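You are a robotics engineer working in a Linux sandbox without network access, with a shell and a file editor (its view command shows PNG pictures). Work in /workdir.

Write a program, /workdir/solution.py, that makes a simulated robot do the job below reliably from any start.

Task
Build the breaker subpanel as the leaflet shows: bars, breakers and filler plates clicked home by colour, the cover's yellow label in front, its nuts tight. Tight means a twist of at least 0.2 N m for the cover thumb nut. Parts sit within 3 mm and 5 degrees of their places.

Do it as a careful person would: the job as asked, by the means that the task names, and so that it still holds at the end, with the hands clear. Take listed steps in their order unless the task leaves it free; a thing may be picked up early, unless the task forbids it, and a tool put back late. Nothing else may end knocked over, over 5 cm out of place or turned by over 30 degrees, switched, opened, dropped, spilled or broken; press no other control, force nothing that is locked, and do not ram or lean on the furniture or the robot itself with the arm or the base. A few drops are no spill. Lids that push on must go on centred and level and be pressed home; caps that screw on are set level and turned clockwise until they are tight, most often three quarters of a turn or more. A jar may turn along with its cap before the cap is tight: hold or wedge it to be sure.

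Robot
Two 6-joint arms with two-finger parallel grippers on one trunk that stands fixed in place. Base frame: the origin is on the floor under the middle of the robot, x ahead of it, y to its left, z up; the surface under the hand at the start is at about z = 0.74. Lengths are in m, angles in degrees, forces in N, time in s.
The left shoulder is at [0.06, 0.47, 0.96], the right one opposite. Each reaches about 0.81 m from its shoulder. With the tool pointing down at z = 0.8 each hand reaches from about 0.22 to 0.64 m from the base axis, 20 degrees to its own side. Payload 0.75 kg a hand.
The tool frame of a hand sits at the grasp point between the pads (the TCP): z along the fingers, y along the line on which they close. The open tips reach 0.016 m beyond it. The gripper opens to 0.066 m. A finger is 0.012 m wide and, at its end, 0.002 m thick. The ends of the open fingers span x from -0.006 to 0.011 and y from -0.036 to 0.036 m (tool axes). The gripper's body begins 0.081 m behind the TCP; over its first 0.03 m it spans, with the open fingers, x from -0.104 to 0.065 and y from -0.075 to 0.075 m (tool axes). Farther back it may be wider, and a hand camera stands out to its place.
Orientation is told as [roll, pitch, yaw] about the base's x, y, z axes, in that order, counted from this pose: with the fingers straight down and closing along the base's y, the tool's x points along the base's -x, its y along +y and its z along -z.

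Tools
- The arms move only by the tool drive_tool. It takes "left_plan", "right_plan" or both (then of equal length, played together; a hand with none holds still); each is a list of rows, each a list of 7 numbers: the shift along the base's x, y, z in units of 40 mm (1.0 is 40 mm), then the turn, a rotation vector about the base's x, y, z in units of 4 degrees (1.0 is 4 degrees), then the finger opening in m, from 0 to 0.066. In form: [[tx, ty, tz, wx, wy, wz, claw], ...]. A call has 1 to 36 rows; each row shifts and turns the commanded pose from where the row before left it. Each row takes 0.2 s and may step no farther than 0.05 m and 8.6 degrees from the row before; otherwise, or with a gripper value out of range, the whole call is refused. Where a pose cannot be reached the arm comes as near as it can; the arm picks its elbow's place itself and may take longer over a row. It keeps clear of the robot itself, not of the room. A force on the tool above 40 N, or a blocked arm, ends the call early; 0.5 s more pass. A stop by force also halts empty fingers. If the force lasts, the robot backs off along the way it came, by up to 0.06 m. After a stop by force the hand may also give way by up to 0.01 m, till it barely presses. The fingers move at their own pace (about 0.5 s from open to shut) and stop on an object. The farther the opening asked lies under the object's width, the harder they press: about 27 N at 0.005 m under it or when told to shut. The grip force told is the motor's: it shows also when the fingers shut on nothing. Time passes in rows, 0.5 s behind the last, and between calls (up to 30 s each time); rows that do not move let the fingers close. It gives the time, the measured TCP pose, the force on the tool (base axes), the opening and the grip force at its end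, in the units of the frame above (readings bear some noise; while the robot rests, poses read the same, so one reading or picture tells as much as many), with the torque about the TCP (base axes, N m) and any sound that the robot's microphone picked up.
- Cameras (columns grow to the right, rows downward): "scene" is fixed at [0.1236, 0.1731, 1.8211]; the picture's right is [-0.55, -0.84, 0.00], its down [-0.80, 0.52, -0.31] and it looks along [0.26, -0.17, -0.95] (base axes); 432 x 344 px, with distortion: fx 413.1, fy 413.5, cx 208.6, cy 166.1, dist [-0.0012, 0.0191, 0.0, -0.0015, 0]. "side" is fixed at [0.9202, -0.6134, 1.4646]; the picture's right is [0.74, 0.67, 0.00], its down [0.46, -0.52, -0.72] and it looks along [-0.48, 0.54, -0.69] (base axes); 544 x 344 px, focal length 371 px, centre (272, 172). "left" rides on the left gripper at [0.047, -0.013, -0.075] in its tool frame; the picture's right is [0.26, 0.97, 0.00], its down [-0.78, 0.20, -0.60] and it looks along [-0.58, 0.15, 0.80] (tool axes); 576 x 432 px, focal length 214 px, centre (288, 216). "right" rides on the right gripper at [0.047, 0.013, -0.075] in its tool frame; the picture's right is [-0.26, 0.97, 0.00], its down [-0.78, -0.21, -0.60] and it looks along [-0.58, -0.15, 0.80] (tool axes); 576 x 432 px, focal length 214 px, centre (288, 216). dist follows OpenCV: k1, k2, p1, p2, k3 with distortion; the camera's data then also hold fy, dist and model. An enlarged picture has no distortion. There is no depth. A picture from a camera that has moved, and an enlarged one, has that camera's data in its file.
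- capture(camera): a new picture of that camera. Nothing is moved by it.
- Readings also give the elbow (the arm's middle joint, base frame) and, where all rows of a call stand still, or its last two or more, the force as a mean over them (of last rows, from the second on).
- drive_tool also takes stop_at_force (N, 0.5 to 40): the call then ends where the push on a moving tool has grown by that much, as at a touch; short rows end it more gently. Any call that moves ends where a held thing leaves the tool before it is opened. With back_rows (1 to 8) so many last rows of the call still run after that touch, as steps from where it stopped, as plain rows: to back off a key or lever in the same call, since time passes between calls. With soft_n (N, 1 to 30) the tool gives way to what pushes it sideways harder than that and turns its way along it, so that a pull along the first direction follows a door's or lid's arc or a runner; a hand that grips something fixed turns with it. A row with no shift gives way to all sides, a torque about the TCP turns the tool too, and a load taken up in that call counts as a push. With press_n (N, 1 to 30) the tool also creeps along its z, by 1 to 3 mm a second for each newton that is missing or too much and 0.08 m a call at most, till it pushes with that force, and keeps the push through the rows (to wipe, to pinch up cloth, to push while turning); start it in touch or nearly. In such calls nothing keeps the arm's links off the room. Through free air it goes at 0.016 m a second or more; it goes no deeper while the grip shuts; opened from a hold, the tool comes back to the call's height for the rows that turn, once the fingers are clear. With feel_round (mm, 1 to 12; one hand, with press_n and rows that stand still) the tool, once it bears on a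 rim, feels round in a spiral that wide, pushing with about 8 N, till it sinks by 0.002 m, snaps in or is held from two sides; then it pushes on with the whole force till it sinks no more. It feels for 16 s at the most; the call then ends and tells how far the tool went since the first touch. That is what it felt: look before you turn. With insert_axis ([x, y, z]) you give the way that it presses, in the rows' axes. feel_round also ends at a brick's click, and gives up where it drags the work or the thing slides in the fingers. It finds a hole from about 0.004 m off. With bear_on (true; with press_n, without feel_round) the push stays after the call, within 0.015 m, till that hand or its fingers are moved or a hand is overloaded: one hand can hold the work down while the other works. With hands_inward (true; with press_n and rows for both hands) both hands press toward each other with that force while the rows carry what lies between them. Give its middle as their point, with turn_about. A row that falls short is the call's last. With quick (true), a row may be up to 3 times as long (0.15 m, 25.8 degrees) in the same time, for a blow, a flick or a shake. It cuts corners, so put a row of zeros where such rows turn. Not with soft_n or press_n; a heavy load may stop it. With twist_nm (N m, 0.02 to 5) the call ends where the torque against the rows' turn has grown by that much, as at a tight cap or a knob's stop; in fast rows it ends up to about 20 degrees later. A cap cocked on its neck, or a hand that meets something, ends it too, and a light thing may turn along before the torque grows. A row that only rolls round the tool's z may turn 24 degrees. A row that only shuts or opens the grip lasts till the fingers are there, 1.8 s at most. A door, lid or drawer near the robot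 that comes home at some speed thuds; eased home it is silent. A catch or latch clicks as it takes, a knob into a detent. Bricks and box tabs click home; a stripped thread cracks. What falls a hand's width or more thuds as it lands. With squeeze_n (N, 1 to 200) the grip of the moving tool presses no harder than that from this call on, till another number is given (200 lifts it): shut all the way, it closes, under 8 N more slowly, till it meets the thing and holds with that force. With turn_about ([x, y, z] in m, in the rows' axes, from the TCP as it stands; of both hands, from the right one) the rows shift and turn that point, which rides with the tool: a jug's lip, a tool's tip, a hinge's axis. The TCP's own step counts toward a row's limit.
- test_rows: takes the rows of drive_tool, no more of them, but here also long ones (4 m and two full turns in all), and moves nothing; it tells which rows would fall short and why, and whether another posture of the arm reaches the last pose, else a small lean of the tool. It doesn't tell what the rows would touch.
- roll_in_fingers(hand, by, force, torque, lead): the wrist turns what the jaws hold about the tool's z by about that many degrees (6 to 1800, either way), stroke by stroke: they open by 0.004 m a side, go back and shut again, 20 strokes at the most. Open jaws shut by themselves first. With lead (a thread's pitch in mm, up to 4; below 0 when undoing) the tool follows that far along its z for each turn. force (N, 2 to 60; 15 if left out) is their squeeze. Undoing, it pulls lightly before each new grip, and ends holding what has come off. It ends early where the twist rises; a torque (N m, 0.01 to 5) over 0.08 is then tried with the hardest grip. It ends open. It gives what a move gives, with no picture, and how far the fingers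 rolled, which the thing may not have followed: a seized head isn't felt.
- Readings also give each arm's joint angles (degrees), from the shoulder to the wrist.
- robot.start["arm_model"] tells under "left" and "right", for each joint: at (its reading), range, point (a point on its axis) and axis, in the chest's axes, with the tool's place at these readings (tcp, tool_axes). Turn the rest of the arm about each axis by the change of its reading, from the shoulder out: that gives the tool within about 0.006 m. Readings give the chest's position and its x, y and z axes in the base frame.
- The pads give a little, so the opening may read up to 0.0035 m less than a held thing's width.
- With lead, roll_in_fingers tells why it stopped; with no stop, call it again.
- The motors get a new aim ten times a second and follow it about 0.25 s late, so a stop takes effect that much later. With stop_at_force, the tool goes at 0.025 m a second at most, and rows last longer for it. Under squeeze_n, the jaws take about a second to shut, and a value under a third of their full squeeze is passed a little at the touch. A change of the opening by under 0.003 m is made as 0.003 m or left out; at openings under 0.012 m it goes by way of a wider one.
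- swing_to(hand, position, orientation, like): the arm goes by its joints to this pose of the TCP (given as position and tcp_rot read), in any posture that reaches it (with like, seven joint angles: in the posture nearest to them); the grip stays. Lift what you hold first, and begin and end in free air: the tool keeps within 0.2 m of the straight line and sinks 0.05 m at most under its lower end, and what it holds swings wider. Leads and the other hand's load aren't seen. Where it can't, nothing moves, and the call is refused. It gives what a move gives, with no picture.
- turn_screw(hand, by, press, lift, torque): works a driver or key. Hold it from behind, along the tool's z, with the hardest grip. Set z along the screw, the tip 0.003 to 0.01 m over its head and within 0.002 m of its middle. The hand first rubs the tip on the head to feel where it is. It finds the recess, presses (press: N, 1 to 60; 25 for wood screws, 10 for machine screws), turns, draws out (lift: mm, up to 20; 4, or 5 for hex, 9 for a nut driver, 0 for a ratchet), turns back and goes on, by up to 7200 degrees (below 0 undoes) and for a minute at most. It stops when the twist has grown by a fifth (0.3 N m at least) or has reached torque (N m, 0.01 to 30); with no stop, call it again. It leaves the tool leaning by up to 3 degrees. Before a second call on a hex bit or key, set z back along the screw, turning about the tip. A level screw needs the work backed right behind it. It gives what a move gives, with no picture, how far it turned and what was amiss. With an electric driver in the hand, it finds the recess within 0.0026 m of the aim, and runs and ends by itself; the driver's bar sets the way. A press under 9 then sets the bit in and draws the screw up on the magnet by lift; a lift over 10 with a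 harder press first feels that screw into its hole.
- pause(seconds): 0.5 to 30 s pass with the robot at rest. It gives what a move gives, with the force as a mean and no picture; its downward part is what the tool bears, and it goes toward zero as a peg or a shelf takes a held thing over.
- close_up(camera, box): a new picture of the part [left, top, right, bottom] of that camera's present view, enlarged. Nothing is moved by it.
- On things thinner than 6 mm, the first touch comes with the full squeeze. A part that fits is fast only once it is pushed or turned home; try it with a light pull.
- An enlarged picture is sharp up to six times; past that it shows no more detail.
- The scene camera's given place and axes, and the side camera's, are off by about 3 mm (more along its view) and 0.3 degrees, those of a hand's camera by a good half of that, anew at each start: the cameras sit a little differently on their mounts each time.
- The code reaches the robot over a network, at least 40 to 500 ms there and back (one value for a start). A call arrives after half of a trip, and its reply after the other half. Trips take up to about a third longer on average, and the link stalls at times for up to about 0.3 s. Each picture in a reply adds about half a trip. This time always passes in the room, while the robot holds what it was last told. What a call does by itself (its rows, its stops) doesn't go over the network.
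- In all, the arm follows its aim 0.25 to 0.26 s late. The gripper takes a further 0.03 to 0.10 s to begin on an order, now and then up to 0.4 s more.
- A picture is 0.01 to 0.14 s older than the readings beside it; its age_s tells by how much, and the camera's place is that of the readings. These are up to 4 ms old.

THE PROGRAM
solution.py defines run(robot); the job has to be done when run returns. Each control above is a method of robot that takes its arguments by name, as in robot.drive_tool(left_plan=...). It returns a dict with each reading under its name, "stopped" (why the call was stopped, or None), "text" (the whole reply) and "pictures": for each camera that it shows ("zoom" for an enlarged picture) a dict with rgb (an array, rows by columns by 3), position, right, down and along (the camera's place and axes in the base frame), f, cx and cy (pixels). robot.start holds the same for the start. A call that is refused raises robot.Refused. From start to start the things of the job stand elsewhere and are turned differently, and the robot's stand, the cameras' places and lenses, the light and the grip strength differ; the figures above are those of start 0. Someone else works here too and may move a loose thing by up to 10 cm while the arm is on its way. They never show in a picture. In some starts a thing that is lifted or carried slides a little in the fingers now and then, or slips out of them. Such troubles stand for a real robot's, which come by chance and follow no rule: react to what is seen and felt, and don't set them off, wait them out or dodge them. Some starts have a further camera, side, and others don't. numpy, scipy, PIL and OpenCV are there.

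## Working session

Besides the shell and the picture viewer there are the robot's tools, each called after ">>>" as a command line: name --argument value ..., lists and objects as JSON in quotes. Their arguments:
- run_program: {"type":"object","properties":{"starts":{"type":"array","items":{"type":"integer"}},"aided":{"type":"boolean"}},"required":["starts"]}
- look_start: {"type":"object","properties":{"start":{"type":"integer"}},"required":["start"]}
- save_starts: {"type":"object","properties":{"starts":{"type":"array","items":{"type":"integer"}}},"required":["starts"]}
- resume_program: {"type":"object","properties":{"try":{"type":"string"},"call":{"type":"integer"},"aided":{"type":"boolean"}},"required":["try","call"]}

Start 0 reads:
clock: 0.0
left_position: [0.3323, 0.1186, 1.0529]
left_tcp_rot: [0.7, 0.7, -0.2]
left_contact_force: [0.4, -0.4, -0.5]
left_wrist_torque: [-0.01, -0.02, -0.02]
left_gripper_width: 0.066
left_grip_force: 0.1
left_joint angles: [52.2, 18.0, 0.0, 67.0, 0.1, 96.0, 51.9]
left_elbow: [0.152, 0.352, 1.227]
right_position: [0.3272, -0.1312, 1.0398]
right_tcp_rot: [-0.7, 0.6, 0.2]
right_contact_force: [-0.3, 0.1, 0.1]
right_wrist_torque: [-0.03, -0.02, 0.0]
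right_gripper_width: 0.066
right_grip_force: 0.0
right_joint angles: [51.7, 14.9, 0.0, 74.1, 0.1, 91.9, 51.5]
right_elbow: [0.1428, -0.3639, 1.2352]
chest position: [0.0001, 0.0, 0.9601]
chest axes: [[1.0, 0.0, 0.0], [0.0, 1.0, 0.0], [0.0, 0.0, 1.0]]
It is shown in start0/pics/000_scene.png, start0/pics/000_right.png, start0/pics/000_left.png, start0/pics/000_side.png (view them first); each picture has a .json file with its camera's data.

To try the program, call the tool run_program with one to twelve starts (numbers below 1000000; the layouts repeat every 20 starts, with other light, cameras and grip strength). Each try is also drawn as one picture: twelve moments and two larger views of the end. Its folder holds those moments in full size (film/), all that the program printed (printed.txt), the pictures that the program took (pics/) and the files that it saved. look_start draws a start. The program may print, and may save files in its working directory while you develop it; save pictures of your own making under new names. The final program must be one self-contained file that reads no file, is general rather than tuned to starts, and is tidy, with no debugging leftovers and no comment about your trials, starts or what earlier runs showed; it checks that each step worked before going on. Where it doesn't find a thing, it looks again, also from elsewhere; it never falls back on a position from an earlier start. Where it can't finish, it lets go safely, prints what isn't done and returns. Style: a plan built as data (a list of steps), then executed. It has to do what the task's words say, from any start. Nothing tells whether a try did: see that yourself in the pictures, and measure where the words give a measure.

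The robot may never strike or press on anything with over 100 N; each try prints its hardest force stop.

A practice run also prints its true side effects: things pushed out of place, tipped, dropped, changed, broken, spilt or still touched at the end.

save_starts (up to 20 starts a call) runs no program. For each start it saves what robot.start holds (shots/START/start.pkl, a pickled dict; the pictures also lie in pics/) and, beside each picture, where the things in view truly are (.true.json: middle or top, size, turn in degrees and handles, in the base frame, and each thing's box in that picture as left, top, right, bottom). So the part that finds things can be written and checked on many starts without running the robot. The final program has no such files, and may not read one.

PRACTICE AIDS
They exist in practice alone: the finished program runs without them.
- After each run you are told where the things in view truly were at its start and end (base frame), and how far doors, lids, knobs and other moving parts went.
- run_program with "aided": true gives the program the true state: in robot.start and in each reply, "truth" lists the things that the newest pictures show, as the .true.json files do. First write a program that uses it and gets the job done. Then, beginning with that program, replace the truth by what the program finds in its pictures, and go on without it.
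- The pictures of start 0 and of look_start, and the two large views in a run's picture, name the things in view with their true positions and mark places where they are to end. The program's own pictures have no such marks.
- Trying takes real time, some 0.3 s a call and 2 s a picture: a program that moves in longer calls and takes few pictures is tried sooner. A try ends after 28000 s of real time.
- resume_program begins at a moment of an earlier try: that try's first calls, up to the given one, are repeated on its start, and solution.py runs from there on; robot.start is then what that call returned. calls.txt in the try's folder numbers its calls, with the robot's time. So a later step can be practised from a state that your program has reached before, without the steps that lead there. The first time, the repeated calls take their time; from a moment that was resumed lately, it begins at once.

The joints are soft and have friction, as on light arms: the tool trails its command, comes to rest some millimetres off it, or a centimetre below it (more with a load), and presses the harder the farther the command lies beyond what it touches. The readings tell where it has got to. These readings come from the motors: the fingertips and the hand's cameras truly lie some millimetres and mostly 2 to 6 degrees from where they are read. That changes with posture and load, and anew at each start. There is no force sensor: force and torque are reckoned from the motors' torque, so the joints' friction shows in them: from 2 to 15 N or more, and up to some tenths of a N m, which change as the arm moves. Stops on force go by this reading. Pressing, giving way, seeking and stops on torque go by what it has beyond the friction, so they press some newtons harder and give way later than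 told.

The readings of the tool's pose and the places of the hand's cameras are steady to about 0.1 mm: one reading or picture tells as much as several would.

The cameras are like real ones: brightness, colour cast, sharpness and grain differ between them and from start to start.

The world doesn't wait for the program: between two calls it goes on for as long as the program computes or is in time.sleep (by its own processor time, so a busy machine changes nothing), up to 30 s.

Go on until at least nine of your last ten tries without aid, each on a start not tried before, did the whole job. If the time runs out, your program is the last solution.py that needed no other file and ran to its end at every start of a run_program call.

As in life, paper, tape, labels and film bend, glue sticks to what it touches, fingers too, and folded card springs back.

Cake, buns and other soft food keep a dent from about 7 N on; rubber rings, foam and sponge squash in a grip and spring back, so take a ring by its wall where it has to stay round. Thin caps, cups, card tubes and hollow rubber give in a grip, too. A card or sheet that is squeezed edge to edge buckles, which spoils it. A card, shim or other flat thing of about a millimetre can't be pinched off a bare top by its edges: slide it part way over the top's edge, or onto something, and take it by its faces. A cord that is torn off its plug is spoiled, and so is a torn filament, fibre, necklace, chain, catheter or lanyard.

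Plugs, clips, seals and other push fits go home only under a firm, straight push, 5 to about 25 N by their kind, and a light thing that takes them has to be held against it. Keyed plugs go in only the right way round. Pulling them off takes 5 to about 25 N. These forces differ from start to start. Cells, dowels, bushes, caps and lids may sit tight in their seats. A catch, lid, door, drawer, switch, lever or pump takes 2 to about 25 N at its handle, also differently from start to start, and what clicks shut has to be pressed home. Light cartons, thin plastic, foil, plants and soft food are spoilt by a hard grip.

```bash
cd /workdir; ls -laR . | head -50; cat start0/pics/*.json; nproc; free -g; python3 -c "import numpy, scipy, cv2, PIL; print(numpy.__version__, scipy.__version__, cv2.__version__, PIL.__version__)"; python3 --version
```

```text
.:
total 16
drwxr-xr-x  4 agent agent 4096 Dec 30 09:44 .
drwxr-xr-x 22 root  root  4096 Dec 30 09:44 ..
drwxr-xr-x  2 agent agent 4096 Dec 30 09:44 pics
drwxr-xr-x  3 agent agent 4096 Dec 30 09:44 start0

./pics:
total 8
drwxr-xr-x 2 agent agent 4096 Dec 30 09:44 .
drwxr-xr-x 4 agent agent 4096 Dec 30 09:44 ..

./start0:
total 12
drwxr-xr-x 3 agent agent 4096 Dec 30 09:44 .
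drwxr-xr-x 4 agent agent 4096 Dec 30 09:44 ..
drwxr-xr-x 2 agent agent 4096 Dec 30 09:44 pics

./start0/pics:
total 1360
drwxr-xr-x 2 agent agent   4096 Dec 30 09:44 .
drwxr-xr-x 3 agent agent   4096 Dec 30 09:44 ..
-rw-r--r-- 1 agent agent    195 Jan  1  1970 000_left.json
-rw-r--r-- 1 agent agent 411253 Jan  1  1970 000_left.png
-rw-r--r-- 1 agent agent    201 Jan  1  1970 000_right.json
-rw-r--r-- 1 agent agent 357670 Jan  1  1970 000_right.png
-rw-r--r-- 1 agent agent    275 Jan  1  1970 000_scene.json
-rw-r--r-- 1 agent agent 238124 Jan  1  1970 000_scene.png
-rw-r--r-- 1 agent agent    198 Jan  1  1970 000_side.json
-rw-r--r-- 1 agent agent 350796 Jan  1  1970 000_side.png
{"position": [0.286, 0.1071, 1.1296], "right": [-0.2506, 0.968, 0.016], "down": [0.7834, 0.1929, 0.5909], "along": [0.5689, 0.1605, -0.8066], "f": 214.2, "cx": 288.0, "cy": 216.0, "age_s": 0.032}{"position": [0.2804, -0.1181, 1.1165], "right": [0.2549, 0.9668, -0.0131], "down": [0.7817, -0.1982, 0.5914], "along": [0.5691, -0.1609, -0.8064], "f": 214.2, "cx": 288.0, "cy": 216.0, "age_s": 0.038}{"position": [0.1236, 0.1731, 1.8211], "right": [-0.5451, -0.8383, 0.0], "down": [-0.7964, 0.5179, -0.3124], "along": [0.2619, -0.1703, -0.9499], "f": 413.1, "cx": 208.6, "cy": 166.1, "fy": 413.5, "dist": [-0.0012, 0.0191, 0.0, -0.0015, 0], "model": "radial", "age_s": 0.042}{"position": [0.9202, -0.6134, 1.4646], "right": [0.7441, 0.6681, 0.0], "down": [0.4629, -0.5156, -0.7211], "along": [-0.4817, 0.5365, -0.6929], "f": 371.2, "cx": 272.0, "cy": 172.0, "age_s": 0.074}2
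               total        used        free      shared  buff/cache   available
Mem:               3           0           3           0           0           3
Swap:              0           0           0
2.3.5 1.16.1 4.12.0 12.3.0
Python 3.13.15
```

View /workdir/start0/pics/000_scene.png

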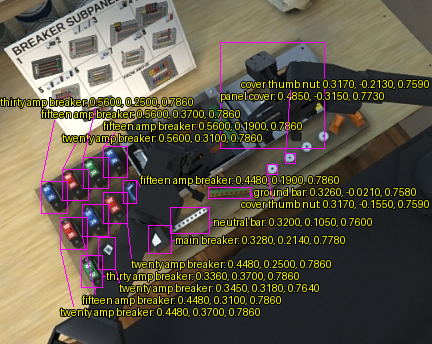

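View /workdir/start0/pics/000_right.png

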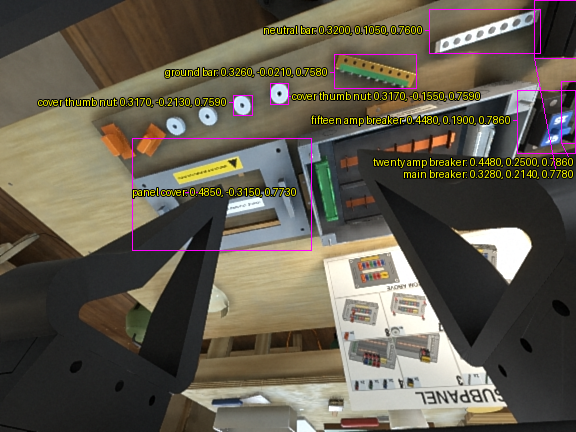

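View /workdir/start0/pics/000_left.png

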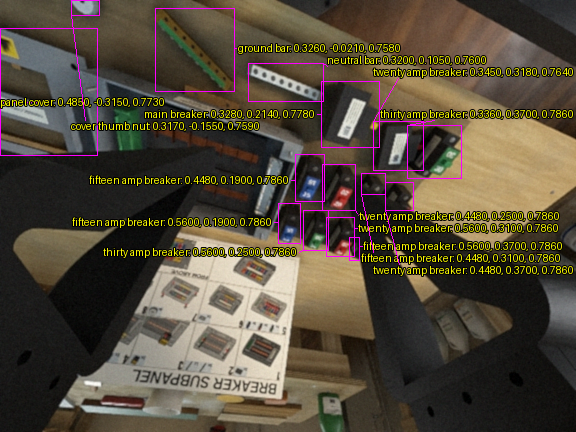

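View /workdir/start0/pics/000_side.png

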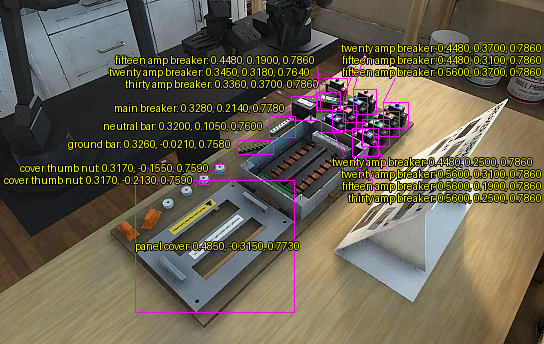

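>>> save_starts --starts '[0,1,2,3,4,5,6,7,8,9,10,11,12,13,14,15,16,17,18,19]'

```text
shots/0: start.pkl, pics/000_scene.true.json, pics/000_right.true.json, pics/000_left.true.json, pics/000_side.true.json
shots/1: start.pkl, pics/000_scene.true.json, pics/000_right.true.json, pics/000_left.true.json, pics/000_side.true.json
shots/2: start.pkl, pics/000_scene.true.json, pics/000_right.true.json, pics/000_left.true.json, pics/000_side.true.json
shots/3: start.pkl, pics/000_scene.true.json, pics/000_right.true.json, pics/000_left.true.json, pics/000_side.true.json
shots/4: start.pkl, pics/000_scene.true.json, pics/000_right.true.json, pics/000_left.true.json, pics/000_side.true.json
shots/5: start.pkl, pics/000_scene.true.json, pics/000_right.true.json, pics/000_left.true.json, pics/000_side.true.json
shots/6: start.pkl, pics/000_scene.true.json, pics/000_right.true.json, pics/000_left.true.json, pics/000_side.true.json
shots/7: start.pkl, pics/000_scene.true.json, pics/000_right.true.json, pics/000_left.true.json, pics/000_side.true.json
shots/8: start.pkl, pics/000_scene.true.json, pics/000_right.true.json, pics/000_left.true.json, pics/000_side.true.json
shots/9: start.pkl, pics/000_scene.true.json, pics/000_right.true.json, pics/000_left.true.json, pics/000_side.true.json
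shots/10: start.pkl, pics/000_scene.true.json, pics/000_right.true.json, pics/000_left.true.json, pics/000_side.true.json
shots/11: start.pkl, pics/000_scene.true.json, pics/000_right.true.json, pics/000_left.true.json, pics/000_side.true.json
shots/12: start.pkl, pics/000_scene.true.json, pics/000_right.true.json, pics/000_left.true.json, pics/000_side.true.json
shots/13: start.pkl, pics/000_scene.true.json, pics/000_right.true.json, pics/000_left.true.json, pics/000_side.true.json
shots/14: start.pkl, pics/000_scene.true.json, pics/000_right.true.json, pics/000_left.true.json, pics/000_side.true.json
shots/15: start.pkl, pics/000_scene.true.json, pics/000_right.true.json, pics/000_left.true.json, pics/000_side.true.json
shots/16: start.pkl, pics/000_scene.true.json, pics/000_right.true.json, pics/000_left.true.json, pics/000_side.true.json
shots/17: start.pkl, pics/000_scene.true.json, pics/000_right.true.json, pics/000_left.true.json, pics/000_side.true.json
shots/18: start.pkl, pics/000_scene.true.json, pics/000_right.true.json, pics/000_left.true.json, pics/000_side.true.json
shots/19: start.pkl, pics/000_scene.true.json, pics/000_right.true.json, pics/000_left.true.json, pics/000_side.true.json
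```

>>> look_start --start 1

```text
clock: 0.0
left_position: [0.3283, 0.7144, 1.0487]
left_tcp_rot: [-1.0, 1.3, 0.2]
left_contact_force: [0.7, 1.4, -0.2]
left_wrist_torque: [0.02, -0.03, 0.0]
left_gripper_width: 0.0661
left_grip_force: 0.1
left_joint angles: [-42.2, 1.8, 0.0, 90.0, -0.2, 89.9, -42.1]
left_elbow: [0.1108, 0.5158, 1.2583]
right_position: [0.3241, -0.1384, 1.0543]
right_tcp_rot: [-0.7, 0.6, 0.3]
right_contact_force: [-0.4, -0.5, -0.1]
right_wrist_torque: [-0.03, 0.0, 0.02]
right_gripper_width: 0.0661
right_grip_force: 0.0
right_joint angles: [51.4, 13.4, 0.0, 73.5, 0.1, 94.0, 51.1]
right_elbow: [0.1401, -0.3702, 1.2381]
chest position: [0.0, -0.0001, 0.96]
chest axes: [[1.0, 0.0, 0.0], [0.0, 1.0, 0.0], [0.0, 0.0, 1.0]]
pictures: runs/002_start1/pics/000_scene.png, runs/002_start1/pics/000_right.png, runs/002_start1/pics/000_left.png, runs/002_start1/pics/000_side.png
```

```bash
cd /workdir; ls -R shots/0 runs; cat shots/0/pics/000_side.true.json; echo; python3 -c "
import pickle
d=pickle.load(open('shots/0/start.pkl','rb'))
for k,v in d.items():
    if k=='pictures':
        for c,p in v.items(): print(c,{a:(b if a!='rgb' else b.shape) for a,b in p.items()})
    else: print(k,':',v)
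"
```

```text
runs:
002_start1

runs/002_start1:
pics

runs/002_start1/pics:
000_left.json
000_left.png
000_right.json
000_right.png
000_scene.json
000_scene.png
000_side.json
000_side.png

shots/0:
pics
start.pkl

shots/0/pics:
000_left.json
000_left.png
000_left.true.json
000_right.json
000_right.png
000_right.true.json
000_scene.json
000_scene.png
000_scene.true.json
000_side.json
000_side.png
000_side.true.json
{"time_s": 0.0, "things": [{"name": "panel cover", "centre": [0.485, -0.315, 0.773], "size": [0.3, 0.21, 0.019], "yaw": -90.0, "tilt": 0, "foot_top_z": [0.764, 0.783], "box": [135, 180, 294, 312]}, {"name": "twenty amp breaker", "centre": [0.448, 0.25, 0.786], "size": [0.025, 0.074, 0.069], "yaw": -90.0, "tilt": 0, "foot_top_z": [0.752, 0.821], "box": [332, 105, 356, 130]}, {"name": "twenty amp breaker", "centre": [0.56, 0.31, 0.786], "size": [0.025, 0.074, 0.069], "yaw": -90.0, "tilt": 0, "foot_top_z": [0.752, 0.821], "box": [373, 111, 399, 136]}, {"name": "thirty amp breaker", "centre": [0.336, 0.37, 0.786], "size": [0.025, 0.074, 0.069], "yaw": -90.0, "tilt": 0, "foot_top_z": [0.752, 0.821], "box": [325, 78, 347, 101]}, {"name": "fifteen amp breaker", "centre": [0.56, 0.19, 0.786], "size": [0.025, 0.074, 0.069], "yaw": -90.0, "tilt": 0, "foot_top_z": [0.752, 0.821], "box": [352, 128, 378, 156]}, {"name": "fifteen amp breaker", "centre": [0.56, 0.37, 0.786], "size": [0.025, 0.074, 0.069], "yaw": -90.0, "tilt": 0, "foot_top_z": [0.752, 0.821], "box": [383, 102, 408, 128]}, {"name": "twenty amp breaker", "centre": [0.345, 0.318, 0.764], "size": [0.025, 0.074, 0.069], "yaw": 35.0, "tilt": 90, "foot_top_z": [0.752, 0.777], "box": [316, 92, 340, 110]}, {"name": "fifteen amp breaker", "centre": [0.448, 0.31, 0.786], "size": [0.025, 0.074, 0.069], "yaw": -90.0, "tilt":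 0, "foot_top_z": [0.752, 0.821], "box": [343, 97, 367, 122]}, {"name": "thirty amp breaker", "centre": [0.56, 0.25, 0.786], "size": [0.025, 0.074, 0.069], "yaw": -90.0, "tilt": 0, "foot_top_z": [0.752, 0.821], "box": [362, 119, 389, 146]}, {"name": "twenty amp breaker", "centre": [0.448, 0.37, 0.786], "size": [0.025, 0.074, 0.069], "yaw": -90.0, "tilt": 0, "foot_top_z": [0.752, 0.821], "box": [353, 89, 376, 114]}, {"name": "fifteen amp breaker", "centre": [0.448, 0.19, 0.786], "size": [0.025, 0.074, 0.069], "yaw": -90.0, "tilt": 0, "foot_top_z": [0.752, 0.821], "box": [321, 113, 345, 132]}, {"name": "main breaker", "centre": [0.328, 0.214, 0.778], "size": [0.051, 0.074, 0.069], "yaw": 38.0, "tilt": 90, "foot_top_z": [0.752, 0.803], "box": [291, 96, 317, 120]}, {"name": "neutral bar", "centre": [0.32, 0.105, 0.76], "size": [0.012, 0.11, 0.016], "yaw": 0.0, "tilt": 0, "foot_top_z": [0.752, 0.768], "box": [269, 116, 295, 137]}, {"name": "ground bar", "centre": [0.326, -0.021, 0.758], "size": [0.012, 0.11, 0.016], "yaw": 27.0, "tilt": 90, "foot_top_z": [0.752, 0.764], "box": [237, 140, 273, 154]}, {"name": "cover thumb nut", "centre": [0.317, -0.155, 0.759], "size": [0.026, 0.026, 0.014], "yaw": -90.0, "tilt": 0, "foot_top_z": [0.752, 0.766], "box": [215, 164, 225, 173]}, {"name": "cover thumb nut", "centre": [0.317, -0.213, 0.759], "size": [0.026, 0.026, 0.014], "yaw": -90.0, "tilt": 0, "foot_top_z": [0.752, 0.766], "box": [199, 175, 209, 184]}]}
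stopped : None
text : clock: 0.0
left_position: [0.3323, 0.1186, 1.0529]
left_tcp_rot: [0.7, 0.7, -0.2]
left_contact_force: [0.4, -0.4, -0.5]
left_wrist_torque: [-0.01, -0.02, -0.02]
left_gripper_width: 0.066
left_grip_force: 0.1
left_joint angles: [52.2, 18.0, 0.0, 67.0, 0.1, 96.0, 51.9]
left_elbow: [0.152, 0.352, 1.227]
right_position: [0.3272, -0.1312, 1.0398]
right_tcp_rot: [-0.7, 0.6, 0.2]
right_contact_force: [-0.3, 0.1, 0.1]
right_wrist_torque: [-0.03, -0.02, 0.0]
right_gripper_width: 0.066
right_grip_force: 0.0
right_joint angles: [51.7, 14.9, 0.0, 74.1, 0.1, 91.9, 51.5]
right_elbow: [0.1428, -0.3639, 1.2352]
chest position: [0.0001, 0.0, 0.9601]
chest axes: [[1.0, 0.0, 0.0], [0.0, 1.0, 0.0], [0.0, 0.0, 1.0]]
clock : 0.0
left_position : [0.3323, 0.1186, 1.0529]
left_tcp_rot : [0.7, 0.7, -0.2]
left_contact_force : [0.4, -0.4, -0.5]
left_wrist_torque : [-0.01, -0.02, -0.02]
left_gripper_width : 0.066
left_grip_force : 0.1
left_joint angles : [52.2, 18.0, 0.0, 67.0, 0.1, 96.0, 51.9]
left_elbow : [0.152, 0.352, 1.227]
right_position : [0.3272, -0.1312, 1.0398]
right_tcp_rot : [-0.7, 0.6, 0.2]
right_contact_force : [-0.3, 0.1, 0.1]
right_wrist_torque : [-0.03, -0.02, 0.0]
right_gripper_width : 0.066
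right_grip_force : 0.0
right_joint angles : [51.7, 14.9, 0.0, 74.1, 0.1, 91.9, 51.5]
right_elbow : [0.1428, -0.3639, 1.2352]
chest position : [0.0001, 0.0, 0.9601]
chest axes : [[1.0, 0.0, 0.0], [0.0, 1.0, 0.0], [0.0, 0.0, 1.0]]
scene {'position': array([0.1236, 0.1731, 1.8211]), 'right': array([-0.5451, -0.8383,  0.    ]), 'down': array([-0.7964,  0.5179, -0.3124]), 'along': array([ 0.2619, -0.1703, -0.9499]), 'f': 413.1, 'cx': 208.6, 'cy': 166.1, 'fy': 413.5, 'dist': array([-0.0012,  0.0191,  0.    , -0.0015,  0.    ]), 'model': 'radial', 'age_s': 0.042, 'rgb': (344, 432, 3)}
right {'position': array([ 0.2804, -0.1181,  1.1165]), 'right': array([ 0.2549,  0.9668, -0.0131]), 'down': array([ 0.7817, -0.1982,  0.5914]), 'along': array([ 0.5691, -0.1609, -0.8064]), 'f': 214.2, 'cx': 288.0, 'cy': 216.0, 'age_s': 0.038, 'rgb': (432, 576, 3)}
left {'position': array([0.286 , 0.1071, 1.1296]), 'right': array([-0.2506,  0.968 ,  0.016 ]), 'down': array([0.7834, 0.1929, 0.5909]), 'along': array([ 0.5689,  0.1605, -0.8066]), 'f': 214.2, 'cx': 288.0, 'cy': 216.0, 'age_s': 0.032, 'rgb': (432, 576, 3)}
side {'position': array([ 0.9202, -0.6134,  1.4646]), 'right': array([0.7441, 0.6681, 0.    ]), 'down': array([ 0.4629, -0.5156, -0.7211]), 'along': array([-0.4817,  0.5365, -0.6929]), 'f': 371.2, 'cx': 272.0, 'cy': 172.0, 'age_s': 0.074, 'rgb': (344, 544, 3)}
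arm_model : {'left': {'at': [52.19, 18.01, 0.01, 67.05, 0.12, 95.98, 51.93], 'range': [[-175.0, 175.0], [-104.0, 70.0], [0.0, 0.0], [2.0, 178.0], [-175.0, 175.0], [-105.0, 126.0], [-175.0, 175.0]], 'point': [[0.06, 0.47, -0.0481], [0.06, 0.47, 0.0], [0.06, 0.47, 0.0], [0.1516, 0.352, 0.2669], [0.2737, 0.1946, 0.2841], [0.3348, 0.1159, 0.2928], [0.3335, 0.1172, 0.188]], 'axis': [[0.0, 0.0, -1.0], [0.79, 0.6131, 0.0], [0.0, 0.0, 0.0], [0.79, 0.6131, 0.0], [-0.6108, 0.7871, -0.0862], [0.7901, 0.6129, -0.002], [0.0127, -0.013, 0.9998]], 'slides': [False, False, False, False, False, False, False], 'tcp': [0.3323, 0.1185, 0.093], 'tool_axes': [[-0.9999, 0.0039, 0.0119], [0.0041, 0.9999, 0.0129], [-0.0119, 0.013, -0.9998]]}, 'right': {'at': [51.7, 14.89, 0.0, 74.15, 0.09, 91.88, 51.49], 'range': [[-175.0, 175.0], [-104.0, 70.0], [0.0, 0.0], [2.0, 178.0], [-175.0, 175.0], [-105.0, 126.0], [-175.0, 175.0]], 'point': [[0.06, -0.47, -0.048], [0.06, -0.47, 0.0], [0.06, -0.47, 0.0], [0.1435, -0.3643, 0.2746], [0.2674, -0.2074, 0.278], [0.3294, -0.1289, 0.2797], [0.3282, -0.1302, 0.1749]], 'axis': [[0.0, 0.0, 1.0], [-0.7847, 0.6198, 0.0], [0.0, 0.0, 0.0], [-0.7847, 0.6198, 0.0], [0.6197, 0.7846, 0.0168], [-0.7848, 0.6198, 0.0016], [-0.0113, -0.0116, -0.9999]], 'slides': [False, False, False, False, False, False, False], 'tcp': [0.3272, -0.1313, 0.0799], 'tool_axes': [[-0.9999, -0.0028, 0.0105], [-0.0029, 0.9999, -0.0116], [-0.0105, -0.0116, -0.9999]]}}
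```

View /workdir/runs/002_start1/pics/000_scene.png

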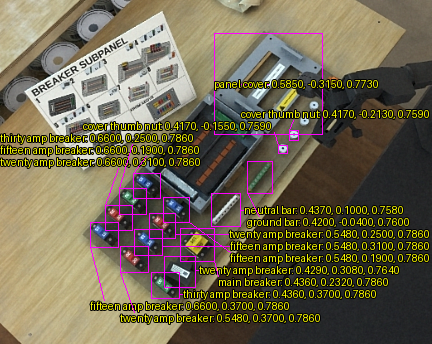

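```bash
cd /workdir; cat > survey.py <<'E'
import json,glob,pickle
for s in range(20):
    th={}
    for f in glob.glob(f'shots/{s}/pics/*.true.json'):
        for t in json.load(open(f))['things']:
            th[(t['name'],tuple(t['centre']))]=t
    d=pickle.load(open(f'shots/{s}/start.pkl','rb'))
    print('---',s,list(d['pictures']),d['left_position'],d['right_position'],d['pictures']['scene']['position'])
    for k in sorted(th):
        t=th[k]
        print('  ',t['name'],t['centre'],t['size'],t['yaw'],t['tilt'],t['foot_top_z'],{a:b for a,b in t.items() if a not in('name','centre','size','yaw','tilt','foot_top_z','box')})
E
python3 survey.py | head -150
```

```text
--- 0 ['scene', 'right', 'left', 'side'] [0.3323, 0.1186, 1.0529] [0.3272, -0.1312, 1.0398] [0.1236 0.1731 1.8211]
   cover thumb nut [0.317, -0.213, 0.759] [0.026, 0.026, 0.014] -90.0 0 [0.752, 0.766] {}
   cover thumb nut [0.317, -0.155, 0.759] [0.026, 0.026, 0.014] -90.0 0 [0.752, 0.766] {}
   fifteen amp breaker [0.448, 0.19, 0.786] [0.025, 0.074, 0.069] -90.0 0 [0.752, 0.821] {}
   fifteen amp breaker [0.448, 0.31, 0.786] [0.025, 0.074, 0.069] -90.0 0 [0.752, 0.821] {}
   fifteen amp breaker [0.56, 0.19, 0.786] [0.025, 0.074, 0.069] -90.0 0 [0.752, 0.821] {}
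   fifteen amp breaker [0.56, 0.37, 0.786] [0.025, 0.074, 0.069] -90.0 0 [0.752, 0.821] {}
   ground bar [0.326, -0.021, 0.758] [0.012, 0.11, 0.016] 27.0 90 [0.752, 0.764] {}
   main breaker [0.328, 0.214, 0.778] [0.051, 0.074, 0.069] 38.0 90 [0.752, 0.803] {}
   neutral bar [0.32, 0.105, 0.76] [0.012, 0.11, 0.016] 0.0 0 [0.752, 0.768] {}
   panel cover [0.485, -0.315, 0.773] [0.3, 0.21, 0.019] -90.0 0 [0.764, 0.783] {}
   thirty amp breaker [0.336, 0.37, 0.786] [0.025, 0.074, 0.069] -90.0 0 [0.752, 0.821] {}
   thirty amp breaker [0.56, 0.25, 0.786] [0.025, 0.074, 0.069] -90.0 0 [0.752, 0.821] {}
   twenty amp breaker [0.345, 0.318, 0.764] [0.025, 0.074, 0.069] 35.0 90 [0.752, 0.777] {}
   twenty amp breaker [0.448, 0.25, 0.786] [0.025, 0.074, 0.069] -90.0 0 [0.752, 0.821] {}
   twenty amp breaker [0.448, 0.37, 0.786] [0.025, 0.074, 0.069] -90.0 0 [0.752, 0.821] {}
   twenty amp breaker [0.56, 0.31, 0.786] [0.025, 0.074, 0.069] -90.0 0 [0.752, 0.821] {}
--- 1 ['scene', 'right', 'left', 'side'] [0.3283, 0.7144, 1.0487] [0.3241, -0.1384, 1.0543] [0.2878 0.3517 1.9715]
   cover thumb nut [0.417, -0.213, 0.759] [0.026, 0.026, 0.014] -90.0 0 [0.752, 0.766] {}
   cover thumb nut [0.417, -0.155, 0.759] [0.026, 0.026, 0.014] -90.0 0 [0.752, 0.766] {}
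   fifteen amp breaker [0.548, 0.19, 0.786] [0.025, 0.074, 0.069] -90.0 0 [0.752, 0.821] {}
   fifteen amp breaker [0.548, 0.31, 0.786] [0.025, 0.074, 0.069] -90.0 0 [0.752, 0.821] {}
   fifteen amp breaker [0.66, 0.19, 0.786] [0.025, 0.074, 0.069] -90.0 0 [0.752, 0.821] {}
   fifteen amp breaker [0.66, 0.37, 0.786] [0.025, 0.074, 0.069] -90.0 0 [0.752, 0.821] {}
   ground bar [0.42, -0.04, 0.76] [0.012, 0.11, 0.016] 0.0 0 [0.752, 0.768] {}
   main breaker [0.436, 0.232, 0.786] [0.051, 0.074, 0.069] -90.0 0 [0.752, 0.821] {}
   neutral bar [0.437, 0.1, 0.758] [0.012, 0.11, 0.016] 27.0 90 [0.752, 0.764] {}
   panel cover [0.585, -0.315, 0.773] [0.3, 0.21, 0.019] -90.0 0 [0.764, 0.783] {}
   thirty amp breaker [0.436, 0.37, 0.786] [0.025, 0.074, 0.069] -90.0 0 [0.752, 0.821] {}
   thirty amp breaker [0.66, 0.25, 0.786] [0.025, 0.074, 0.069] -90.0 0 [0.752, 0.821] {}
   twenty amp breaker [0.429, 0.308, 0.764] [0.025, 0.074, 0.069] 19.0 90 [0.752, 0.777] {}
   twenty amp breaker [0.548, 0.25, 0.786] [0.025, 0.074, 0.069] -90.0 0 [0.752, 0.821] {}
   twenty amp breaker [0.548, 0.37, 0.786] [0.025, 0.074, 0.069] -90.0 0 [0.752, 0.821] {}
   twenty amp breaker [0.66, 0.31, 0.786] [0.025, 0.074, 0.069] -90.0 0 [0.752, 0.821] {}
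--- 2 ['scene', 'right', 'left', 'side'] [0.2952, 0.1945, 1.0982] [0.2661, -0.1117, 1.0789] [0.6739 0.4216 2.1448]
   cover thumb nut [0.363, -0.151, 0.759] [0.026, 0.026, 0.014] -59.0 0 [0.752, 0.766] {}
   cover thumb nut [0.367, -0.105, 0.759] [0.026, 0.026, 0.014] -90.0 0 [0.752, 0.766] {}
   fifteen amp breaker [0.498, 0.24, 0.786] [0.025, 0.074, 0.069] -90.0 0 [0.752, 0.821] {}
   fifteen amp breaker [0.498, 0.36, 0.786] [0.025, 0.074, 0.069] -90.0 0 [0.752, 0.821] {}
   fifteen amp breaker [0.61, 0.24, 0.786] [0.025, 0.074, 0.069] -90.0 0 [0.752, 0.821] {}
   fifteen amp breaker [0.61, 0.42, 0.786] [0.025, 0.074, 0.069] -90.0 0 [0.752, 0.821] {}
   ground bar [0.37, 0.01, 0.76] [0.012, 0.11, 0.016] 0.0 0 [0.752, 0.768] {}
   main breaker [0.399, 0.267, 0.778] [0.051, 0.074, 0.069] 13.0 90 [0.752, 0.803] {}
   neutral bar [0.37, 0.155, 0.76] [0.012, 0.11, 0.016] 0.0 0 [0.752, 0.768] {}
   panel cover [0.535, -0.265, 0.773] [0.3, 0.21, 0.019] -90.0 0 [0.764, 0.783] {}
   thirty amp breaker [0.386, 0.42, 0.786] [0.025, 0.074, 0.069] -90.0 0 [0.752, 0.821] {}
   thirty amp breaker [0.592, 0.288, 0.764] [0.025, 0.074, 0.069] 33.0 90 [0.752, 0.777] {}
   twenty amp breaker [0.386, 0.36, 0.786] [0.025, 0.074, 0.069] -90.0 0 [0.752, 0.821] {}
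   twenty amp breaker [0.498, 0.3, 0.786] [0.025, 0.074, 0.069] -90.0 0 [0.752, 0.821] {}
   twenty amp breaker [0.498, 0.42, 0.786] [0.025, 0.074, 0.069] -90.0 0 [0.752, 0.821] {}
   twenty amp breaker [0.61, 0.36, 0.786] [0.025, 0.074, 0.069] -90.0 0 [0.752, 0.821] {}
--- 3 ['scene', 'right', 'left', 'side'] [0.3783, 0.1759, 0.9989] [0.333, -0.1152, 0.9956] [ 0.4894 -0.1421  2.2222]
   cover thumb nut [0.367, -0.213, 0.759] [0.026, 0.026, 0.014] -90.0 0 [0.752, 0.766] {}
   cover thumb nut [0.367, -0.155, 0.759] [0.026, 0.026, 0.014] -90.0 0 [0.752, 0.766] {}
   fifteen amp breaker [0.498, 0.19, 0.786] [0.025, 0.074, 0.069] -90.0 0 [0.752, 0.821] {}
   fifteen amp breaker [0.498, 0.31, 0.786] [0.025, 0.074, 0.069] -90.0 0 [0.752, 0.821] {}
   fifteen amp breaker [0.61, 0.19, 0.786] [0.025, 0.074, 0.069] -90.0 0 [0.752, 0.821] {}
   fifteen amp breaker [0.61, 0.37, 0.786] [0.025, 0.074, 0.069] -90.0 0 [0.752, 0.821] {}
   ground bar [0.37, -0.04, 0.76] [0.012, 0.11, 0.016] 0.0 0 [0.752, 0.768] {}
   main breaker [0.386, 0.232, 0.786] [0.051, 0.074, 0.069] -90.0 0 [0.752, 0.821] {}
   neutral bar [0.37, 0.105, 0.76] [0.012, 0.11, 0.016] 0.0 0 [0.752, 0.768] {}
   panel cover [0.535, -0.315, 0.773] [0.3, 0.21, 0.019] -90.0 0 [0.764, 0.783] {}
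   thirty amp breaker [0.386, 0.37, 0.786] [0.025, 0.074, 0.069] -90.0 0 [0.752, 0.821] {}
   thirty amp breaker [0.61, 0.25, 0.786] [0.025, 0.074, 0.069] -90.0 0 [0.752, 0.821] {}
   twenty amp breaker [0.386, 0.31, 0.786] [0.025, 0.074, 0.069] -90.0 0 [0.752, 0.821] {}
   twenty amp breaker [0.498, 0.25, 0.786] [0.025, 0.074, 0.069] -90.0 0 [0.752, 0.821] {}
   twenty amp breaker [0.498, 0.37, 0.786] [0.025, 0.074, 0.069] -90.0 0 [0.752, 0.821] {}
   twenty amp breaker [0.61, 0.31, 0.786] [0.025, 0.074, 0.069] -90.0 0 [0.752, 0.821] {}
--- 4 ['scene', 'right', 'left', 'side'] [0.3421, 0.0824, 0.9679] [0.3442, -0.2372, 1.0759] [0.1664 0.0989 1.8397]
   cover thumb nut [0.317, -0.263, 0.759] [0.026, 0.026, 0.014] -90.0 0 [0.752, 0.766] {}
   cover thumb nut [0.317, -0.205, 0.759] [0.026, 0.026, 0.014] -90.0 0 [0.752, 0.766] {}
   fifteen amp breaker [0.448, 0.14, 0.786] [0.025, 0.074, 0.069] -90.0 0 [0.752, 0.821] {}
   fifteen amp breaker [0.448, 0.26, 0.786] [0.025, 0.074, 0.069] -90.0 0 [0.752, 0.821] {}
   fifteen amp breaker [0.56, 0.14, 0.786] [0.025, 0.074, 0.069] -90.0 0 [0.752, 0.821] {}
   fifteen amp breaker [0.56, 0.32, 0.786] [0.025, 0.074, 0.069] -90.0 0 [0.752, 0.821] {}
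   ground bar [0.32, -0.09, 0.76] [0.012, 0.11, 0.016] 0.0 0 [0.752, 0.768] {}
   main breaker [0.348, 0.198, 0.778] [0.051, 0.074, 0.069] 34.0 90 [0.752, 0.803] {}
   neutral bar [0.32, 0.055, 0.76] [0.012, 0.11, 0.016] 0.0 0 [0.752, 0.768] {}
   panel cover [0.485, -0.365, 0.773] [0.3, 0.21, 0.019] -90.0 0 [0.764, 0.783] {}
   thirty amp breaker [0.336, 0.32, 0.786] [0.025, 0.074, 0.069] -90.0 0 [0.752, 0.821] {}
   thirty amp breaker [0.542, 0.195, 0.764] [0.025, 0.074, 0.069] 19.0 90 [0.752, 0.777] {}
   twenty amp breaker [0.336, 0.26, 0.786] [0.025, 0.074, 0.069] -90.0 0 [0.752, 0.821] {}
   twenty amp breaker [0.448, 0.2, 0.786] [0.025, 0.074, 0.069] -90.0 0 [0.752, 0.821] {}
   twenty amp breaker [0.448, 0.32, 0.786] [0.025, 0.074, 0.069] -90.0 0 [0.752, 0.821] {}
   twenty amp breaker [0.56, 0.26, 0.786] [0.025, 0.074, 0.069] -90.0 0 [0.752, 0.821] {}
--- 5 ['scene', 'right', 'left', 'side'] [0.3269, 0.1344, 1.0392] [0.3728, -0.1874, 1.0065] [ 0.7036 -0.2167  1.8516]
   cover thumb nut [0.367, -0.263, 0.759] [0.026, 0.026, 0.014] -90.0 0 [0.752, 0.766] {}
   cover thumb nut [0.367, -0.205, 0.759] [0.026, 0.026, 0.014] -90.0 0 [0.752, 0.766] {}
   fifteen amp breaker [0.498, 0.14, 0.786] [0.025, 0.074, 0.069] -90.0 0 [0.752, 0.821] {}
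   fifteen amp breaker [0.498, 0.26, 0.786] [0.025, 0.074, 0.069] -90.0 0 [0.752, 0.821] {}
   fifteen amp breaker [0.61, 0.14, 0.786] [0.025, 0.074, 0.069] -90.0 0 [0.752, 0.821] {}
   fifteen amp breaker [0.61, 0.32, 0.786] [0.025, 0.074, 0.069] -90.0 0 [0.752, 0.821] {}
   ground bar [0.385, -0.081, 0.758] [0.012, 0.11, 0.016] 29.0 90 [0.752, 0.764] {}
   main breaker [0.37, 0.191, 0.778] [0.051, 0.074, 0.069] 38.0 90 [0.752, 0.803] {}
   neutral bar [0.354, 0.054, 0.758] [0.012, 0.11, 0.016] 145.0 90 [0.752, 0.764] {}
   panel cover [0.535, -0.365, 0.773] [0.3, 0.21, 0.019] -90.0 0 [0.764, 0.783] {}
   thirty amp breaker [0.368, 0.329, 0.764] [0.025, 0.074, 0.069] 78.0 90 [0.752, 0.777] {}
   thirty amp breaker [0.61, 0.2, 0.786] [0.025, 0.074, 0.069] -90.0 0 [0.752, 0.821] {}
   twenty amp breaker [0.386, 0.26, 0.786] [0.025, 0.074, 0.069] -90.0 0 [0.752, 0.821] {}
   twenty amp breaker [0.498, 0.2, 0.786] [0.025, 0.074, 0.069] -90.0 0 [0.752, 0.821] {}
   twenty amp breaker [0.498, 0.32, 0.786] [0.025, 0.074, 0.069] -90.0 0 [0.752, 0.821] {}
   twenty amp breaker [0.61, 0.26, 0.786] [0.025, 0.074, 0.069] -90.0 0 [0.752, 0.821] {}
--- 6 ['scene', 'right', 'left', 'side'] [0.3194, 0.1515, 1.058] [0.3282, -0.13, 1.0562] [ 0.5569 -0.295   2.2166]
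   cover thumb nut [0.3, -0.208, 0.759] [0.026, 0.026, 0.014] -99.0 0 [0.752, 0.766] {}
   cover thumb nut [0.303, -0.142, 0.759] [0.026, 0.026, 0.014] -8.0 0 [0.752, 0.766] {}
   fifteen amp breaker [0.448, 0.19, 0.786] [0.025, 0.074, 0.069] -90.0 0 [0.752, 0.821] {}
   fifteen amp breaker [0.448, 0.31, 0.786] [0.025, 0.074, 0.069] -90.0 0 [0.752, 0.821] {}
   fifteen amp breaker [0.556, 0.381, 0.764] [0.025, 0.074, 0.069] 75.0 90 [0.752, 0.777] {}
   fifteen amp breaker [0.56, 0.19, 0.786] [0.025, 0.074, 0.069] -90.0 0 [0.752, 0.821] {}
   ground bar [0.317, -0.016, 0.758] [0.012, 0.11, 0.016] 85.0 90 [0.752, 0.764] {}
   main breaker [0.336, 0.232, 0.786] [0.051, 0.074, 0.069] -90.0 0 [0.752, 0.821] {}
   neutral bar [0.32, 0.105, 0.76] [0.012, 0.11, 0.016] 0.0 0 [0.752, 0.768] {}
   panel cover [0.485, -0.315, 0.773] [0.3, 0.21, 0.019] -90.0 0 [0.764, 0.783] {}
   thirty amp breaker [0.336, 0.37, 0.786] [0.025, 0.074, 0.069] -90.0 0 [0.752, 0.821] {}
   thirty amp breaker [0.56, 0.25, 0.786] [0.025, 0.074, 0.069] -90.0 0 [0.752, 0.821] {}
   twenty amp breaker [0.336, 0.31, 0.786] [0.025, 0.074, 0.069] -90.0 0 [0.752, 0.821] {}
   twenty amp breaker [0.448, 0.25, 0.786] [0.025, 0.074, 0.069] -90.0 0 [0.752, 0.821] {}
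   twenty amp breaker [0.448, 0.37, 0.786] [0.025, 0.074, 0.069] -90.0 0 [0.752, 0.821] {}
   twenty amp breaker [0.56, 0.31, 0.786] [0.025, 0.074, 0.069] -90.0 0 [0.752, 0.821] {}
--- 7 ['scene', 'right', 'left', 'side'] [0.3455, 0.2352, 1.0508] [0.3931, -0.1362, 0.9682] [ 0.6844 -0.1011  2.2047]
   cover thumb nut [0.353, -0.157, 0.759] [0.026, 0.026, 0.014] 53.0 0 [0.752, 0.766] {}
   cover thumb nut [0.367, -0.105, 0.759] [0.026, 0.026, 0.014] -90.0 0 [0.752, 0.766] {}
   fifteen amp breaker [0.498, 0.24, 0.786] [0.025, 0.074, 0.069] -90.0 0 [0.752, 0.821] {}
   fifteen amp breaker [0.498, 0.36, 0.786] [0.025, 0.074, 0.069] -90.0 0 [0.752, 0.821] {}
   fifteen amp breaker [0.61, 0.24, 0.786] [0.025, 0.074, 0.069] -90.0 0 [0.752, 0.821] {}
   fifteen amp breaker [0.61, 0.42, 0.786] [0.025, 0.074, 0.069] -90.0 0 [0.752, 0.821] {}
   ground bar [0.356, 0.082, 0.758] [0.012, 0.11, 0.016] -177.0 90 [0.752, 0.764] {}
   main breaker [0.386, 0.282, 0.786] [0.051, 0.074, 0.069] -90.0 0 [0.752, 0.821] {}
   neutral bar [0.359, 0.187, 0.758] [0.012, 0.11, 0.016] 57.0 90 [0.752, 0.764] {}
   panel cover [0.535, -0.265, 0.773] [0.3, 0.21, 0.019] -90.0 0 [0.764, 0.783] {}
   thirty amp breaker [0.386, 0.42, 0.786] [0.025, 0.074, 0.069] -90.0 0 [0.752, 0.821] {}
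   thirty amp breaker [0.61, 0.3, 0.786] [0.025, 0.074, 0.069] -90.0 0 [0.752, 0.821] {}
   twenty amp breaker [0.386, 0.36, 0.786] [0.025, 0.074, 0.069] -90.0 0 [0.752, 0.821] {}
   twenty amp breaker [0.498, 0.3, 0.786] [0.025, 0.074, 0.069] -90.0 0 [0.752, 0.821] {}
   twenty amp breaker [0.498, 0.42, 0.786] [0.025, 0.074, 0.069] -90.0 0 [0.752, 0.821] {}
   twenty amp breaker [0.61, 0.36, 0.786] [0.025, 0.074, 0.069] -90.0 0 [0.752, 0.821] {}
--- 8 ['scene', 'right', 'left', 'side'] [0.3278, 0.2587, 1.0273] [0.2867, -0.0328, 1.0557] [ 0.4831 -0.1197  2.2147]
   cover thumb nut [0.3, -0.107, 0.759] [0.026, 0.026, 0.014] 139.0 0 [0.752, 0.766] {}
   cover thumb nut [0.317, -0.055, 0.759] [0.026, 0.026, 0.014] -90.0 0 [0.752, 0.766] {}
   fifteen amp breaker [0.448, 0.29, 0.786] [0.025, 0.074, 0.069] -90.0 0 [0.752, 0.821] {}
   fifteen amp breaker [0.448, 0.41, 0.786] [0.025, 0.074, 0.069] -90.0 0 [0.752, 0.821] {}
   fifteen amp breaker [0.56, 0.29, 0.786] [0.025, 0.074, 0.069] -90.0 0 [0.752, 0.821] {}
   fifteen amp breaker [0.56, 0.47, 0.786] [0.025, 0.074, 0.069] -90.0 0 [0.752, 0.821] {}
   ground bar [0.32, 0.06, 0.76] [0.012, 0.11, 0.016] 0.0 0 [0.752, 0.768] {}
   main breaker [0.336, 0.332, 0.786] [0.051, 0.074, 0.069] -90.0 0 [0.752, 0.821] {}
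   neutral bar [0.32, 0.205, 0.76] [0.012, 0.11, 0.016] 0.0 0 [0.752, 0.768] {}
   panel cover [0.485, -0.215, 0.773] [0.3, 0.21, 0.019] -90.0 0 [0.764, 0.783] {}
   thirty amp breaker [0.336, 0.47, 0.786] [0.025, 0.074, 0.069] -90.0 0 [0.752, 0.821] {}
   thirty amp breaker [0.548, 0.349, 0.764] [0.025, 0.074, 0.069] 38.0 90 [0.752, 0.777] {}
   twenty amp breaker [0.336, 0.41, 0.786] [0.025, 0.074, 0.069] -90.0 0 [0.752, 0.821] {}Traceback (most recent call last):
  File "/workdir/survey.py", line 11, in <module>
    print('  ',t['name'],t['centre'],t['size'],t['yaw'],t['tilt'],t['foot_top_z'],{a:b for a,b in t.items() if a not in('name','centre','size','yaw','tilt','foot_top_z','box')})
    ~~~~~^^^^^^^^^^^^^^^^^^^^^^^^^^^^^^^^^^^^^^^^^^^^^^^^^^^^^^^^^^^^^^^^^^^^^^^^^^^^^^^^^^^^^^^^^^^^^^^^^^^^^^^^^^^^^^^^^^^^^^^^^^^^^^^^^^^^^^^^^^^^^^^^^^^^^^^^^^^^^^^^^^^^^^^^
BrokenPipeError: [Errno 32] Broken pipe
```

```bash
cd /workdir; mkdir -p v; python3 -c "
from PIL import Image
import numpy as np
for name,rng in (('a',range(0,12)),('b',range(12,20))):
    W=Image.new('RGB',(432*4,344*3))
    for i,s in enumerate(rng):
        W.paste(Image.open(f'shots/{s}/pics/000_scene.png'),(432*(i%4),344*(i//4)))
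    W.save(f'v/scenes_{name}.png')
"
```

```text
(no output)
```

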